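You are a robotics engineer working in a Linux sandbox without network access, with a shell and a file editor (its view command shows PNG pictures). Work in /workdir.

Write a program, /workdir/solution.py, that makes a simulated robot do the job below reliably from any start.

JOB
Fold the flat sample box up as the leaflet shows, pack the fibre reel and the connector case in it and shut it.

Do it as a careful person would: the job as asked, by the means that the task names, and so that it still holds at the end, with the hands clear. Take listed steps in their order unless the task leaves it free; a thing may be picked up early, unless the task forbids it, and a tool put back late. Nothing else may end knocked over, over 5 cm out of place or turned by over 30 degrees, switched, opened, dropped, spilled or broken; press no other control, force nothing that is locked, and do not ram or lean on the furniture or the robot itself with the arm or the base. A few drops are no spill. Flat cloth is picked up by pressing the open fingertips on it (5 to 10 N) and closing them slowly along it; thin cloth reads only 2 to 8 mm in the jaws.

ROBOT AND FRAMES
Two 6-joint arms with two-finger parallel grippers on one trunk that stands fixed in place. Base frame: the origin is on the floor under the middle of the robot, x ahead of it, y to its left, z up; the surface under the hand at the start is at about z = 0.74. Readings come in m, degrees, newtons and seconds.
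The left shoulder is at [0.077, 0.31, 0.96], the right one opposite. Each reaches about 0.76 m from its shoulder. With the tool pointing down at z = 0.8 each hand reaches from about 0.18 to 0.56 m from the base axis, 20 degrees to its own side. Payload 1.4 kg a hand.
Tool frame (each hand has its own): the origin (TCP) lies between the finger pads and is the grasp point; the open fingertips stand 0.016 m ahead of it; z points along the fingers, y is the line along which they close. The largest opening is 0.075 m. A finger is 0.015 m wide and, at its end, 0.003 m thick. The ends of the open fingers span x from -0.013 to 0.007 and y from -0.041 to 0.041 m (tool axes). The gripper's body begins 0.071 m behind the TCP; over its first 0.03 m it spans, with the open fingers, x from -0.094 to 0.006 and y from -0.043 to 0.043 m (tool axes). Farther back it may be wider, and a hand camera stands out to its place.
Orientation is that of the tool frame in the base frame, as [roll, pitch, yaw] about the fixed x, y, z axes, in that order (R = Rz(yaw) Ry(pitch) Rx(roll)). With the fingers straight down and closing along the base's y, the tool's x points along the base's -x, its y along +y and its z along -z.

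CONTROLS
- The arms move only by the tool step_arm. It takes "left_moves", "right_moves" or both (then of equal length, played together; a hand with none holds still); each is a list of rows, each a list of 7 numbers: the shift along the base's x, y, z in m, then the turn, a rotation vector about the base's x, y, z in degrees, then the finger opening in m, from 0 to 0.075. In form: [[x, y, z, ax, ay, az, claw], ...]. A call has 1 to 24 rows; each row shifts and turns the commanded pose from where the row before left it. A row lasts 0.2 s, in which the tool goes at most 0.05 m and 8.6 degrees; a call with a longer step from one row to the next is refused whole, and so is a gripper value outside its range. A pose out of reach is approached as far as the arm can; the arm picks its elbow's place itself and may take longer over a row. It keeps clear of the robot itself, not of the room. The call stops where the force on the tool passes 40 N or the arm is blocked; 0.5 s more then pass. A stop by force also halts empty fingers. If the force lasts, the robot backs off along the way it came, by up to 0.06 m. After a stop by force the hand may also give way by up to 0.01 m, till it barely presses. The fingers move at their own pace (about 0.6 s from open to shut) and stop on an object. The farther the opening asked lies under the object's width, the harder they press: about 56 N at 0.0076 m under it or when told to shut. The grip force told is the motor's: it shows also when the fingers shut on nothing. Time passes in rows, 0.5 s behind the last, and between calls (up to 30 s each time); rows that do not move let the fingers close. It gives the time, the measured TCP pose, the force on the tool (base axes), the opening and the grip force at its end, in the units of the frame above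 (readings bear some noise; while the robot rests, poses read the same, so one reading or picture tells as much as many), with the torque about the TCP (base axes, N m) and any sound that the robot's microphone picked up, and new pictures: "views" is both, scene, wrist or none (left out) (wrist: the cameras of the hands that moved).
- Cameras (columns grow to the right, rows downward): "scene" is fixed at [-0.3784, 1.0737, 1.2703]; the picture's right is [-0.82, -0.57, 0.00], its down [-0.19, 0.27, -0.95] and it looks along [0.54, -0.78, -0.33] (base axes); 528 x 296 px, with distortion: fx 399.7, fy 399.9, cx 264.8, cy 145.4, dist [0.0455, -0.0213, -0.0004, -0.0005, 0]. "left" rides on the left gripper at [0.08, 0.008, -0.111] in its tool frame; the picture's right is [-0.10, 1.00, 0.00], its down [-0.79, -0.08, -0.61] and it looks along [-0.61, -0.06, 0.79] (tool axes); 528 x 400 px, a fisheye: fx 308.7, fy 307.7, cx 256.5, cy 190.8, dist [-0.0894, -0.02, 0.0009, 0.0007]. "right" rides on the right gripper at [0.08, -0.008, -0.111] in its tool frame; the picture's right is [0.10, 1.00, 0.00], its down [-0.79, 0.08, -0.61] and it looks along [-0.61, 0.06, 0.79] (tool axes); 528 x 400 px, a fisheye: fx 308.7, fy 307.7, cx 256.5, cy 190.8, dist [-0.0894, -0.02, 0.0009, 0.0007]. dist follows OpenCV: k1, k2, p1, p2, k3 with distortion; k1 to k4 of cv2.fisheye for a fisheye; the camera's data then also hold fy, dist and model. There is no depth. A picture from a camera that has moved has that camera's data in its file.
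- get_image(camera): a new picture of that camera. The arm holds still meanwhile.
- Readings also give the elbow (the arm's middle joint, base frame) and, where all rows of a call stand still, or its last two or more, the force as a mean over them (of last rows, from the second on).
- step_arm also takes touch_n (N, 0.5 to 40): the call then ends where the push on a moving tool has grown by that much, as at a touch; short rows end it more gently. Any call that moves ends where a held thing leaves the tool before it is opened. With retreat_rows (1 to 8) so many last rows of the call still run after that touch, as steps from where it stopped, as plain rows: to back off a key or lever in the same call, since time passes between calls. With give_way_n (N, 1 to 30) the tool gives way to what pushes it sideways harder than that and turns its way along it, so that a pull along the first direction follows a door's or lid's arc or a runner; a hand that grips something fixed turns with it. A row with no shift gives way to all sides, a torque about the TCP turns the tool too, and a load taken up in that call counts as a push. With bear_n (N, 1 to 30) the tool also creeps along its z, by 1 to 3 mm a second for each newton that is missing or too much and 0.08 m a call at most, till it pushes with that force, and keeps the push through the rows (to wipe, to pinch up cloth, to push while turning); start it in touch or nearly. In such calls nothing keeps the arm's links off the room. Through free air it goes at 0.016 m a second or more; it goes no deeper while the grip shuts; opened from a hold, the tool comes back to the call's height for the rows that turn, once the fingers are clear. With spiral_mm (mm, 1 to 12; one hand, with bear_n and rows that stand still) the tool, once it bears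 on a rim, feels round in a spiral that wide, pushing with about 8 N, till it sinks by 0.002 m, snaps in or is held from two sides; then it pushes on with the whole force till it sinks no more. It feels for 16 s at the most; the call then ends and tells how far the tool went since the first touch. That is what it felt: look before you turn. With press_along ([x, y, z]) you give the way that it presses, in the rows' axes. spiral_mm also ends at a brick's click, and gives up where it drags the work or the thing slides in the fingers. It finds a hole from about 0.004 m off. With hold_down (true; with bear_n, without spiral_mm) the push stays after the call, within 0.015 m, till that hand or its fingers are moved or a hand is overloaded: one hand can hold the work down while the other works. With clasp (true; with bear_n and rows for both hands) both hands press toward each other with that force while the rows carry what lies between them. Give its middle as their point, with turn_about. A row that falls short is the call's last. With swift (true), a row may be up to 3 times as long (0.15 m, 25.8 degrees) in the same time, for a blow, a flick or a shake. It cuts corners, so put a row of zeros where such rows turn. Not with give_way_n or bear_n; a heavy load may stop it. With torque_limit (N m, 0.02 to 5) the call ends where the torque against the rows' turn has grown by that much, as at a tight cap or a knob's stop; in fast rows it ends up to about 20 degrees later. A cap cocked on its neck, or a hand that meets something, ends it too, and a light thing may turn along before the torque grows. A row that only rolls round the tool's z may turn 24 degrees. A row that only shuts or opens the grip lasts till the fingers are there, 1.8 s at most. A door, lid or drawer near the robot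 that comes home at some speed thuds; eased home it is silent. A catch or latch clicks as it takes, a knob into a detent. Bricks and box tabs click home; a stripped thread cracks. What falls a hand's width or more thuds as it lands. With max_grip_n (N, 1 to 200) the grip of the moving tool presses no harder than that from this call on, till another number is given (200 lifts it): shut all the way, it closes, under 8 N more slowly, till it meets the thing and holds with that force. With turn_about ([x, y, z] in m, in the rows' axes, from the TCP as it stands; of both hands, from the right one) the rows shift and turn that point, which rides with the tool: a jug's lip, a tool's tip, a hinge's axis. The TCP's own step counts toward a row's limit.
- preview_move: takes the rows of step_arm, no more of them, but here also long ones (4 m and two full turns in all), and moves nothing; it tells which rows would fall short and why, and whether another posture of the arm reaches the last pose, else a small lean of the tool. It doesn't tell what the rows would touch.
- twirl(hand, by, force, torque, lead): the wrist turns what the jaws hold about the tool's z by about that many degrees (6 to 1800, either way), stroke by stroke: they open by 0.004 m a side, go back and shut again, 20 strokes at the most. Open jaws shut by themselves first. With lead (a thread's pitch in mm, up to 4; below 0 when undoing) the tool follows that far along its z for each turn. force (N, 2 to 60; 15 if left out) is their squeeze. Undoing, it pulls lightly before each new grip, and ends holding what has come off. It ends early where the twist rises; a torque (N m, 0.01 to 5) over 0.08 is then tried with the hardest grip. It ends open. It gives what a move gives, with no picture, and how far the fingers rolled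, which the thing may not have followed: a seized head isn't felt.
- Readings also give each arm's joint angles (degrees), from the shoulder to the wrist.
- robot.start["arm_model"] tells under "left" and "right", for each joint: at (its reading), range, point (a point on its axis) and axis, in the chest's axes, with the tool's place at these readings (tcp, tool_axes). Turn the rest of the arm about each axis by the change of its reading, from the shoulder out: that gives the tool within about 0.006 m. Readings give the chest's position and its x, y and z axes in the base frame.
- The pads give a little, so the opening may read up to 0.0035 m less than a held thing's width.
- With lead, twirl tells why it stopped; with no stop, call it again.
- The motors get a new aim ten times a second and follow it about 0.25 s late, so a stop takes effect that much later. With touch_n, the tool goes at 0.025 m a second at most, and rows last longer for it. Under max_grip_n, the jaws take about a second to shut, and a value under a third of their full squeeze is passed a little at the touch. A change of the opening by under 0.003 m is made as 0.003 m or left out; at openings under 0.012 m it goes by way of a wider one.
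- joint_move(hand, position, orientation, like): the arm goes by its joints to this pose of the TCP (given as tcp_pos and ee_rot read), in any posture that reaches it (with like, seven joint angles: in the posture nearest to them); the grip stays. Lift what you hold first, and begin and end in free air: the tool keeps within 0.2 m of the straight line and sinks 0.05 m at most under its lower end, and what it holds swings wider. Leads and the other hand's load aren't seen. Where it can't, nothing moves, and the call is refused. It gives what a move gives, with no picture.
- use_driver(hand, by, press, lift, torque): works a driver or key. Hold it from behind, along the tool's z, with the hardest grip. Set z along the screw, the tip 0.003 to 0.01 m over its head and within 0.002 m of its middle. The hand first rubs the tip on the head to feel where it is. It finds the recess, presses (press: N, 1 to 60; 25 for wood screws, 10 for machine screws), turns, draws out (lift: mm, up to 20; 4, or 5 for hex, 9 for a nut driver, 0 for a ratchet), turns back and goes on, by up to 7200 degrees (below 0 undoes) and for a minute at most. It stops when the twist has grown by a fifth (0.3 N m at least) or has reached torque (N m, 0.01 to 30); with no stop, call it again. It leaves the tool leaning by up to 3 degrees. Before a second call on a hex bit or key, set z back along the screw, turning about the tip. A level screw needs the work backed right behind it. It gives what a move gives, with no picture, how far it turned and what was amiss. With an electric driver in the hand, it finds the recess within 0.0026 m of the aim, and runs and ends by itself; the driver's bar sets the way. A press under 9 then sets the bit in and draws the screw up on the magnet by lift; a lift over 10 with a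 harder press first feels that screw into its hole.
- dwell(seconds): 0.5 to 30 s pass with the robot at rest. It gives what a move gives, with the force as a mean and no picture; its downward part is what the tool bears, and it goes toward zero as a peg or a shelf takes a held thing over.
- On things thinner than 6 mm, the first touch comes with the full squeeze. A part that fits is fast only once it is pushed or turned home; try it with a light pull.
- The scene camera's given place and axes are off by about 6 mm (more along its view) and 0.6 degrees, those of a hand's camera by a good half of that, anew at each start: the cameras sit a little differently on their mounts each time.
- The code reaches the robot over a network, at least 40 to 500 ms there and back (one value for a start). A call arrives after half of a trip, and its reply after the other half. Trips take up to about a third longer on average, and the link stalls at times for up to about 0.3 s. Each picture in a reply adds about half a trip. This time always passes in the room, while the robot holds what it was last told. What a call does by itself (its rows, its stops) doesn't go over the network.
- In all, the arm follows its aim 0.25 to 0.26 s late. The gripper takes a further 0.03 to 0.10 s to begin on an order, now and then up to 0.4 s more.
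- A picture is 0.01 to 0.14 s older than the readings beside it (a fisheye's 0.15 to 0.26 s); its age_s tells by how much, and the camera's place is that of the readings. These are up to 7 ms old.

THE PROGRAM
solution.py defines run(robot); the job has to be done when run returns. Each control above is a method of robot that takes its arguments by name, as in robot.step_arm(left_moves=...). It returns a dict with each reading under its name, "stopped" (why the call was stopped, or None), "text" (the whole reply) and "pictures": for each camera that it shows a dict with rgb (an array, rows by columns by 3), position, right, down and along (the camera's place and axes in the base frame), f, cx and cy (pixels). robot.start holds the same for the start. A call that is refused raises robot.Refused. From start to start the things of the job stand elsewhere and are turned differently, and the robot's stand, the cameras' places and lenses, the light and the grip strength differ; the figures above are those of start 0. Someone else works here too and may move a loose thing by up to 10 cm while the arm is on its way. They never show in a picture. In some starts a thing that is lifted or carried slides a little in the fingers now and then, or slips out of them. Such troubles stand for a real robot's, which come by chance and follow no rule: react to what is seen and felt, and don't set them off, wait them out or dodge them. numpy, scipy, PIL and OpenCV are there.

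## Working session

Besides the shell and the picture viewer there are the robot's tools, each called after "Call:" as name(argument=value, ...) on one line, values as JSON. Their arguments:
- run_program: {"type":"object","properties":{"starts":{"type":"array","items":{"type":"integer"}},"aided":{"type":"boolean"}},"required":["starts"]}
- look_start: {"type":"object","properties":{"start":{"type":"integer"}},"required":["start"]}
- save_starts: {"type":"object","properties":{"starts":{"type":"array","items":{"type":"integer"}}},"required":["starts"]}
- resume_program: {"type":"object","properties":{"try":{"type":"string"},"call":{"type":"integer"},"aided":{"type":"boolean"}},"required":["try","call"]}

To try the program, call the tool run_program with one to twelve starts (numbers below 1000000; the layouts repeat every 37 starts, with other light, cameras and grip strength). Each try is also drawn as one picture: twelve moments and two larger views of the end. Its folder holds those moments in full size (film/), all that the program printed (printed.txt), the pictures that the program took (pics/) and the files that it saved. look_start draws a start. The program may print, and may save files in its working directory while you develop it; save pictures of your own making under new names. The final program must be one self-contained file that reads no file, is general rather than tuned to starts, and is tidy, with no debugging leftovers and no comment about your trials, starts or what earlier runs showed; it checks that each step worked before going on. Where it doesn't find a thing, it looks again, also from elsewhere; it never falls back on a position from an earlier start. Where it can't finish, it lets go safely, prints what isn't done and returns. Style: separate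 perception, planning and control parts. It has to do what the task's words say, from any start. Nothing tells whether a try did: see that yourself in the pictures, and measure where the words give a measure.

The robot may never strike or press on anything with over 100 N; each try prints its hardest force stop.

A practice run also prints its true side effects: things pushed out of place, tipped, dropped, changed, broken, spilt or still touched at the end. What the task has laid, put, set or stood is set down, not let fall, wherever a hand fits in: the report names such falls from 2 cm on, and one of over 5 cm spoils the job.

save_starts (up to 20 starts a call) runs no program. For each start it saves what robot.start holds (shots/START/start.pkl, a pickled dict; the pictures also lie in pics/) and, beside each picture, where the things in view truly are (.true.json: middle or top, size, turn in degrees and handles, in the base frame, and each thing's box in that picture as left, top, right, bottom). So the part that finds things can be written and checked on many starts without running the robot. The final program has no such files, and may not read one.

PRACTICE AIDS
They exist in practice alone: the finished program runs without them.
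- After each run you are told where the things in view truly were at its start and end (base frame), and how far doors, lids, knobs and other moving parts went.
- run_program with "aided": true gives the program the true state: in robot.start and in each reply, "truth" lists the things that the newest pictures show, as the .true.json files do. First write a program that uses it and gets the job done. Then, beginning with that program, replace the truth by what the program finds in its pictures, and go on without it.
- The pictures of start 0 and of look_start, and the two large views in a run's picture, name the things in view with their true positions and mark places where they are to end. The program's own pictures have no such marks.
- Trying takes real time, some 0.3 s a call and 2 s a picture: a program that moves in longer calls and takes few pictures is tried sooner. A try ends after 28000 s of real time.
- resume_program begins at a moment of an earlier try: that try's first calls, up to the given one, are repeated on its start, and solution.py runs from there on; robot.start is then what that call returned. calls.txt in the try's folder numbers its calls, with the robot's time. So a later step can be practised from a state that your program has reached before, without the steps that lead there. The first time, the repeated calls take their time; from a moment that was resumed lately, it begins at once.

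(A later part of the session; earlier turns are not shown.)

```bash
cd /workdir; ls; wc -l src/*.py dev/*.py; cat dev/exp_shut.py
```

```text
build.py
dev
old
pics
runs
shots
solution.py
src
start0
summ.py
    99 src/00_head.py
   115 src/10_arm.py
    51 src/15_hull.py
   138 src/20_box.py
   236 src/30_see.py
    43 src/40_cal.py
   207 src/50_ctl.py
   197 src/60_plan.py
   420 src/62_ways.py
   212 src/64_steps.py
   336 src/70_act.py
   162 src/80_job.py
    24 dev/an1.py
    18 dev/an2.py
    55 dev/common.py
    30 dev/dims.py
    65 dev/dj.py
   125 dev/e2.py
     6 dev/ed.py
   126 dev/ex.py
    26 dev/exp_e2e.py
    50 dev/exp_shut.py
    42 dev/fing.py
    65 dev/fit0.py
    21 dev/fr.py
    74 dev/geo.py
    25 dev/guardfit.py
    53 dev/h.py
    16 dev/jl.py
    56 dev/kin.py
     4 dev/lg.py
    33 dev/lib0.py
    18 dev/offs.py
    18 dev/slot.py
  2216 dev/sol.py
    25 dev/study.py
    23 dev/study2.py
     9 dev/t1.py
    15 dev/t2.py
    14 dev/tp.py
    15 dev/tr.py
    18 dev/v.py
    27 dev/why.py
  5528 total
from exp_e2e import *
class Guide(Stroke):
    RAD=.021
    def rotation(s,a): return ry(s.tilt)@stance(s.camera,s.lean)
    def at(s,lid,flap,share=1.,rest=45,off=0,wall=88):
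        hinge=WALL*s.axes(wall)[0]+Close.LID*s.axes(lid)[0]
        out,on=s.axes(lid+flap);tip=hinge+s.behind(lid+flap,s.RAD)-off*on
        M=share*s.moment*crease_strain(flap,rest)
        u=WALL*s.axes(wall)[0]-tip;u/=norm(u)
        return s.goal(tip,M/s.RAD*u/(u@on))
    def keys(s): return [s.at(150,70,0,off=.02),s.at(158,90),s.at(170,103)]
class Push(Stroke):
    R=.05
    def rotation(s,a): return ry(-np.interp(a,(95,165),(s.tilt,14)))@stance(s.camera,s.lean)
    def wall(s,t): return np.interp(t,(s.t0,145,160),(s.w0,88,90))
    def pushing(s,t,share=1.,more=0,fwd=0):
        w=s.wall(t);out,on=s.axes(t);F=share*s.moment/(s.R+WALL*np.cos(np.radians(t-w)))
        return s.goal(WALL*s.axes(w)[0]+s.behind(t,s.R),(F+more)*on+(.15*F+fwd)*out,t)
def shut(j):
    w,rig=j.worker,j.rig
    plan=j.planned(j.tactics.shut_lid,'back');C=plan.stroke
    A=Push(C.hand,C.crease,.085,C.moment*.85,C.camera,C.tilt,C.lean);A.w0=j.box.angle('back');A.t0=A.w0+j.box.angle('lid');ha=A.hand;A.STEER=150
    hb=other(A.hand)
    hold=j.planner.ranked(hb,[h for h in Hold.options(hb,[j.box.point(0,-.0745,.046)],9) if h.cost>.0035],j.box,FRONT_PARTS)[0];w.press(hold[1])
    g=A.pushing(A.t0,0);fw=A.crease[:3,0]
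    w.go(ha,Goal(frame(.03*UP-.04*fw)@g.pose,0.));rig.move(ha,Goal(frame(-.012*fw)@g.pose));rig.settle(ha);rig.move(ha,g,step=.004)
    t=w.drive(A,A.t0,A.t0,145,22)
    tip=lambda:A.tip_of(rig.tool(ha))
    w.follow(ha,[A.pushing(146,.85,0,-.3)]*2);p0=tip();w.note('close',1000*(p0-A.tip_of(A.pushing(146).pose)))
    h=w.hold;w.hold=None;rig.move(hb,h.goal(),h.goal(.004),step=.004);T=rig.aim(hb)
    rig.move(hb,Goal(frame(.04*fw+.01*UP)@T),Goal(frame(.05*fw+.09*UP)@T),step=.012);state('left');print(1000*(tip()-p0))
    for l,m in((153,0),(160,.5),(166,1.5),(167,4),(167,6)):
        g=A.pushing(l,.85,m,-.3);rig.move(ha,g,step=.003);w.note('close',l,1000*(tip()-A.tip_of(g.pose)))
    cr=j.off@tpose()@inv(j.box.pose)@A.crease;print(tpose()[:2,3])
    raised=j.box.folded({'back':90,'lid':76})
    G=j.planner.ranked(hb,[Guide(hb,cr,0,CREASE_MOMENT*.157*.85,c,t,l,.0002*abs(l)) for c in(90,-90) for t in(40,30) for l in(0,15,-15)],raised,['flap','lid']+FRONT_PARTS,j.planner.parked(A.hand))[0][1]
    j.planner.box=raised;w.busy=A.hand
    w.go(hb,G.goal((.185,.085)));rig.move(hb,G.goal((.163,.058)));rig.settle(hb);state('ready');snap(hb)
    for x,f in((.152,0),(.147,2),(.143,4),(.14,6),(.138,7)):
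        g=G.goal((x,.057),(-f,0));rig.move(hb,g,step=.003);w.note('close',1000*G.tip_of(rig.tool(hb)),1000*tip());print(tpose()[:2,3])
        if tfolds()['lid']>80: break
    rig.move(hb,G.goal((.148,.057)),G.goal((.175,.075)),step=.004);w.note('close')
    for l,m in((175,3),(180,6),(182,10)):
        g=A.pushing(l,.85,m);rig.move(ha,g,step=.003);w.note('close',l,1000*(tip()-A.tip_of(g.pose)))
    rig.robot.dwell(seconds=5)
    rig.move(ha,Goal(g.pose),Goal(frame(.012*UP)@g.pose),step=.003);w.note('close');w.rise(A.hand,.05);w.note('close')
    rig.robot.dwell(seconds=5);snap('scene',hb);state('end')
D=dict(todo);i=list(D).index('foldflap')
def place(j): j.position([(j.tactics.shut_lid,'back')],(0,.03))
todo2=todo[:i]+[('foldflap2',W(['flap','lid'],lambda j:j.fold_over('flap',(0,.24),55,75,152,0))),('raise2',D['raise']),('placed',place),('shut',W(['back','lid','flap'],shut))]
```

```bash
cd /workdir; cat src/20_box.py; cat dev/dj.py; cat dev/exp_e2e.py
```

```text
# ---------------------------------------------------------------------------
# Model of the box. Box frame: origin on the table under the middle of the floor panel,
# y toward the lid, z up. A sign s (+1 or -1) names the side toward +x or -x.
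# ---------------------------------------------------------------------------

CARD = 0.003
HALF_X, HALF_Y, WALL = 0.0865, 0.0765, 0.043
EAR_Y, LID_Y, FLAP_Y, WING_X, TUCK = 0.0731, 0.1196, 0.2626, 0.0822, 0.035


def _panels():
    """name: (parent, point on the crease, axis that folds it up, outline in the flat blank)."""
    def both(half):
        return half + [(-x, y) for x, y in half[::-1]]

    table = {
        "floor": (None, (0, 0), (1, 0, 0), both([(86.5, -76.5), (86.5, 76.5)])),
        "front": ("floor", (0, -76.5), (-1, 0, 0), both([(87.5, -119.5), (87.5, -76.5)])),
        "rim": ("front", (0, -119.5), (-1, 0, 0), both([(84, -126.3), (84, -119.5)])),
        "inner": ("rim", (0, -126.3), (-1, 0, 0), both(
            [(29, -168), (31, -170.8), (63, -170.8), (65, -168), (81.3, -168), (83.5, -126.3)])),
        "back": ("floor", (0, 76.5), (1, 0, 0), both([(86.5, 76.5), (86.5, 119.6)])),
        "lid": ("back", (0, 119.6), (1, 0, 0), both([(82.2, 119.6), (82.2, 262.6)])),
        "flap": ("lid", (0, 262.6), (1, 0, 0), both([(78.5, 262.6), (65, 297.5)])),
    }
    for s in (1, -1):
        def put(name, parent, point, axis, outline):
            table[name, s] = (parent, (s * point[0], point[1]), axis,
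                              [(s * x, y) for x, y in outline][::s])
        put("side", "floor", (86.5, 0), (0, -s, 0),
            [(86.5, -73.1), (129.5, -73.1), (129.5, 73.1), (86.5, 73.1)])
        put("front ear", ("side", s), (108, -73.1), (-1, 0, 0),
            [(89.5, -129), (117, -129), (127.5, -107), (127.5, -73.1), (89.5, -73.1)])
        put("back ear", ("side", s), (108, 73.1), (1, 0, 0),
            [(89.5, 73.1), (127.5, 73.1), (127.5, 103), (117, 124), (89.5, 124)])
        put("wing", "lid", (82.2, 190), (0, -s, 0),
            [(82.2, 124), (92, 129), (102, 138), (110.5, 149.5), (117.2, 163), (117.2, 243.5),
             (82.2, 256)])
    return {name: (parent, np.r_[np.array(point) / 1000, CARD / 2], axis, np.array(outline) / 1000)
            for name, (parent, point, axis, outline) in table.items()}


PANELS = _panels()
SIDES, WINGS, FRONT_EARS, BACK_EARS = ([(name, 1), (name, -1)] for name in ("side", "wing", "front ear", "back ear"))
FRONT_PARTS = ["front", "rim", "inner"] + FRONT_EARS


def panel_poses(folds):
    """Motion of each panel from the flat blank, for crease angles given in degrees."""
    poses = {None: np.eye(4)}
    for name, (parent, point, axis, _) in PANELS.items():
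        angle = folds.get(name, 0)
        poses[name] = poses[parent] @ hinge(point, axis, np.radians(angle)) if angle else poses[parent]
    return poses


BENT, RESTING = (13, 21, 44, 79, 103, 128, 145, 168, 173), (0, 7, 20, 39, 52, 67, 82, 94, 101)


def springs_back(angle):
    """The angle at which a crease comes to rest after it has been bent to an angle."""
    return np.interp(angle, BENT, RESTING)


def crease_strain(angle, rest):
    """The share of its full moment with which a crease resists at an angle."""
    return np.clip((angle - rest) / (np.interp(rest, RESTING, BENT) - max(rest, 0)), 0, 1)


def _borders(outline):
    """Half planes (a, b, c) with a x + b y + c <= 0 inside the outline's convex hull."""
    return ConvexHull(outline).equations


BORDERS = {name: _borders(panel[3]) for name, panel in PANELS.items()}


class Box:
    """The box as it is believed to be: its pose and the angles of its creases."""

    def __init__(self, pose, folds=()):
        self.pose, self.folds = pose, dict(folds)
        self.motions = panel_poses(self.folds)
        self.raised = [name for name, panel in PANELS.items()
                       if (np.c_[panel[3], np.ones(len(panel[3]))] @ (pose @ self.motions[name])[2, [0, 1, 3]]).max()
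                       > TABLE_Z + 0.006]

    def at(self, pose):
        return Box(pose, self.folds)

    def folded(self, folds):
        return Box(self.pose, {**self.folds, **folds})

    def sagged(self):
        """The box with its creases as they yield to the floor's weight when that hangs from the lid."""
        return self.folded({"lid": 0.8 * self.angle("lid") - 3, "back": self.angle("back") - 2.5})

    def rocked(self):
        """The box as it lies when its lid is pressed onto the table."""
        hinge_shift = apply(self.motions["back"], (0, LID_Y, 0))[1] - LID_Y
        return self.at(self.pose @ frame((0, hinge_shift, 0)) @ inv(self.motions["lid"]))

    def on(self, name, x, y):
        """Where a point of the flat blank's upper face is, that lies on a panel."""
        return apply(self.pose @ self.motions[name], (x, y, CARD))

    def angle(self, name):
        return self.folds.get(name, 0)

    def point(self, x, y, z=CARD):
        return apply(self.pose, (x, y, z))

    def crease(self, name, along=0):
        """Frame on a crease: x across the parent panel, y along the crease, z out of the parent."""
        parent, point, axis, _ = PANELS[name]
        local = frame(point + along * abs(np.array(axis)), np.array([np.cross(axis, UP), axis, UP]).T)
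        return self.pose @ self.motions[parent] @ local

    def corners(self):
        return np.concatenate([apply(self.pose @ self.motions[name], np.c_[outline, 0 * outline[:, 0]])
                               for name, (_, _, _, outline) in PANELS.items()])

    def middle(self):
        """About the centre of mass."""
        return self.point(0, 0.055, 0)

    def gap(self, balls, ignored=()):
        """Least distance from balls to the panels that stand off the table."""
        least = 1.0
        for name in self.raised:
            if name not in ignored:
                points = apply(inv(self.pose @ self.motions[name]), balls[:, :3])
                beside = (points[:, :2] @ BORDERS[name][:, :2].T + BORDERS[name][:, 2]).max(1)
                off = np.hypot(np.maximum(beside, 0), points[:, 2] - CARD / 2)
                least = min(least, (off - CARD / 2 - balls[:, 3]).min())
        return least


"""dev job: truth-based observation, logging, checkpoints"""
from h import *
import h as H, sol
TN={'front':'front wall','rim':'wall top','inner':'inner wall','back':'back wall','lid':'lid','flap':'lid flap'}
for s,w in((-1,'left'),(1,'right')):
    TN['side',s]=w+' side';TN['front ear',s]=w+' front ear';TN['back ear',s]=w+' back ear';TN['wing',s]=w+' lid wing'
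def tfolds(): return {k:H.SPY.truth['flat sample box '+v]['now'] for k,v in TN.items() if 'flat sample box '+v in H.SPY.truth}
def tpose():
    T=H.SPY.truth;b=T['flat sample box'];F=H.SPY.fresh;num=0j
    for n,ax in(('front wall',-1),('back wall',1),('left side',1j),('right side',-1j)):
        t=F.get('flat sample box '+n)
        if t:
            d=np.array(t['pivot'])-b['centre'];num+=complex(d[0],d[1])/(ax*1j)+.12*complex(*t['axis'][:2])/ax
    t=F.get('flat sample box lid')
    if t and b['tilt']>1: return on_table(*t['pivot'][:2],np.angle(num))@frame((0,-LID_Y,0))
    return on_table(*b['centre'][:2],np.angle(num))
def titem(n):
    t=H.SPY.truth[{'reel':'fibre reel','case':'connector case'}[n]];return frame((*t['centre'][:2],t['foot_top_z'][0]),rz(t['yaw']))
def fmt(x):
    if isinstance(x,(float,np.floating)): return f'{x:.0f}'
    if isinstance(x,np.ndarray) and abs(x).max()>1.5: return str(x.round(1))
    if isinstance(x,Stroke): return f'{type(x).__name__}:{x.hand[0]}({x.camera},{x.tilt},{x.lean})@{x.crease[:2,3].round(2)}'
    if isinstance(x,Hold): return f'{type(x).__name__}:{x.hand[0]}@{x.spot[:2].round(2)}z{x.rotation[:2,2].round(1)}'
    if isinstance(x,Carry): return f'Carry:{x.hand[0]}->{x.poses[-1][:2,3].round(2)},{np.degrees(heading(x.poses[-1])):.0f}'
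    return str(x)
WATCH=[]
SNAP={}
def note(self,*w):
    if w[0] in SNAP: snap(*SNAP[w[0]]);state(w[0])
    f=tfolds();e='='+'+'.join(f'{f[n]:.0f}' for n in WATCH) if w[0] in('prise','sweep','tuck','roll','close','lift','pinch','drive','under','propped') else ''
    print(*(map(fmt,w[1:]) if e else ['\n'+w[0],*map(fmt,w[1:])]),end=e+' | ',sep=',' if e else ' ',flush=True)
Worker.note=note;Worker.busy=None
def watch(*n): WATCH[:]=n
def state(l=''):
    f=tfolds();B=tpose();print(f'\n[{H.SPY.n}] {l}',*[f"{SHORT[TN[k]]}={v:.0f}" for k,v in f.items() if abs(v)>.6],B[:2,3].round(3),f'{np.degrees(heading(B)):.1f}','tilt',H.SPY.truth['flat sample box']['tilt'],end=' ',flush=True)
class TrueJob(Job):
    pics=True
    def observe(s,name=None,rocked=False):
        if s.pics: snap()
        s.planner.box=Box(s.off@tpose(),tfolds());state('obs')
        for n,i in s.planner.items.items(): i.pose=s.off@titem(n)
def calib(rig):
    P={k:Picture(v) for k,v in rig.robot.start['pictures'].items()};cal=rig.calibration
    tr=lambda h,T:rig.play({h:rig.swing(h,[rig.joints(h,T)],OPEN)})
    for h in HANDS: cal.mounts[h]=find_camera_mount([P[h]],inv(read_pose(rig.reading,h))@P[h].told)
    b,sc=search_blank(list(P.values()));cal.new_place(b);tr('right',rest_pose('right'))
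    for h,s in(('left',1),('right',-1)):
        for (x,y,z),c,l,r in [((.36,.10,.93),150,-10,0),((.36,.06,.85),110,0,0),((.33,-.04,.83),170,10,20),((.40,.0,.85),80,-10,-15),((.30,.1,.82),120,20,-20)]:
            T=frame((x,y*s+.03,z),stance(c*s,l,r*s))
            if joint_room(rig.model(h).joints(T))<4: continue
            tr(h,T);rig.settle(h);p=rig.look(h);f=fit_blank(p,search_blank([p],cal.place())[0])
            if f is None: print(h,'nofit');continue
            cal.add(h,rig.servos[h].q,*f);w=cal.solve()
        tr(h,rest_pose(h))
def steps(robot,make,todo,upto=None):
    spy,job,label=begin(robot)
    try:
        if job is None: job=make(spy);ck(job,'start');label='start'
        names=['start']+[n for n,_ in todo]
        for n,f in todo[names.index(label):]:
            f(job);print();ck(job,n)
            if n==upto: break
    except BaseException: traceback.print_exc(limit=-3,file=sys.stdout)
    finally: finish()
Rig.clicks=0
import sys; sys.path.insert(0,'/workdir/dev')
from dj import *
UPTO='roll'
def make(spy):
    rig=Rig(spy);spy.rig=rig;calib(rig);snap()
    job=TrueJob(rig,Room(.19,.5,on_table(.619,.13,np.radians(-8))),Box(rig.calibration.place()));job.off=rig.calibration.place()@inv(tpose())
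    job.planner.items={n:Item(n,job.off@titem(n)) for n in('reel','case')};return job
def park(j):
    j.transfer('case',[(on_table(.45,-.43,a),0) for a in(0,1.57,3.14,-1.57)]);j.transfer('reel',[(on_table(.33,-.43,a),0) for a in np.arange(0,6,.5)]);j.observe()
def W(n,f): return lambda j:(watch(*n),f(j))
todo=[('park',park),('lid',W(['lid','flap'],lambda j:j.lid_ajar(22)))]
for s,l in((-1,'A'),(1,'B')):
    todo+=[('ajar'+l,W([('side',s),'lid'],lambda j,s=s:j.ajar(('side',s),12,(s*.06,0)))),('side'+l,W([('side',s)],lambda j,s=s:j.fold_over(('side',s),(s*.06,0),85,93,158)))]
for e in('front ear','back ear'):
  for s in(1,-1): todo+=[(f'{e[0]}ear{s}',W([(e,s),('side',s)],lambda j,s=s,e=e:j.tuck_ear((e,s),*((80,92,161) if e[0]=='f' else (89,100,171,1)))))]
todo+=[('square',lambda j:[j.square(('side',s),84) for s in(1,-1)]),('ajarF',W(['front','rim','inner'],lambda j:j.ajar('front',15,(0,-.06)))),('roll',W(['front','rim','inner'],lambda j:j.roll_front()))]
for n,f in((('wing',1),(.06,.2)),(('wing',-1),(-.06,.2)),('flap',(0,.24))):
    todo+=[(f'ajar{SHORT[TN[n]]}',W([n,'lid'],lambda j,n=n,f=f:j.ajar(n,30,f))),(f'fold{SHORT[TN[n]]}',W([n,'lid'],lambda j,n=n,f=f:j.fold_over(n,f,*((97,104,172,8) if n=="flap" else (88,104,172,2)))))]
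def run(robot): steps(robot,make,todo,UPTO)
todo+=[('raise',W(['back','lid'],lambda j:j.raise_back()))]
def pack(j):
    B=j.box.pose;T=lambda x,y,a:B@frame((x,y,.003),rz(a))
    j.transfer('case',[(T(x,0,a),0) for x in(-.03,.03) for a in(90,270,0,180)])
    j.observe();x=-.042*np.sign(apply(inv(B),j.planner.items['case'].pose[:3,3])[0])
    j.transfer('reel',[(T(x,0,a),0) for a in range(0,360,30)]);j.observe()
todo+=[('pack',pack),('shut',W(['back','lid',('wing',1),('wing',-1),'flap','rim'],lambda j:j.shut()))]
```

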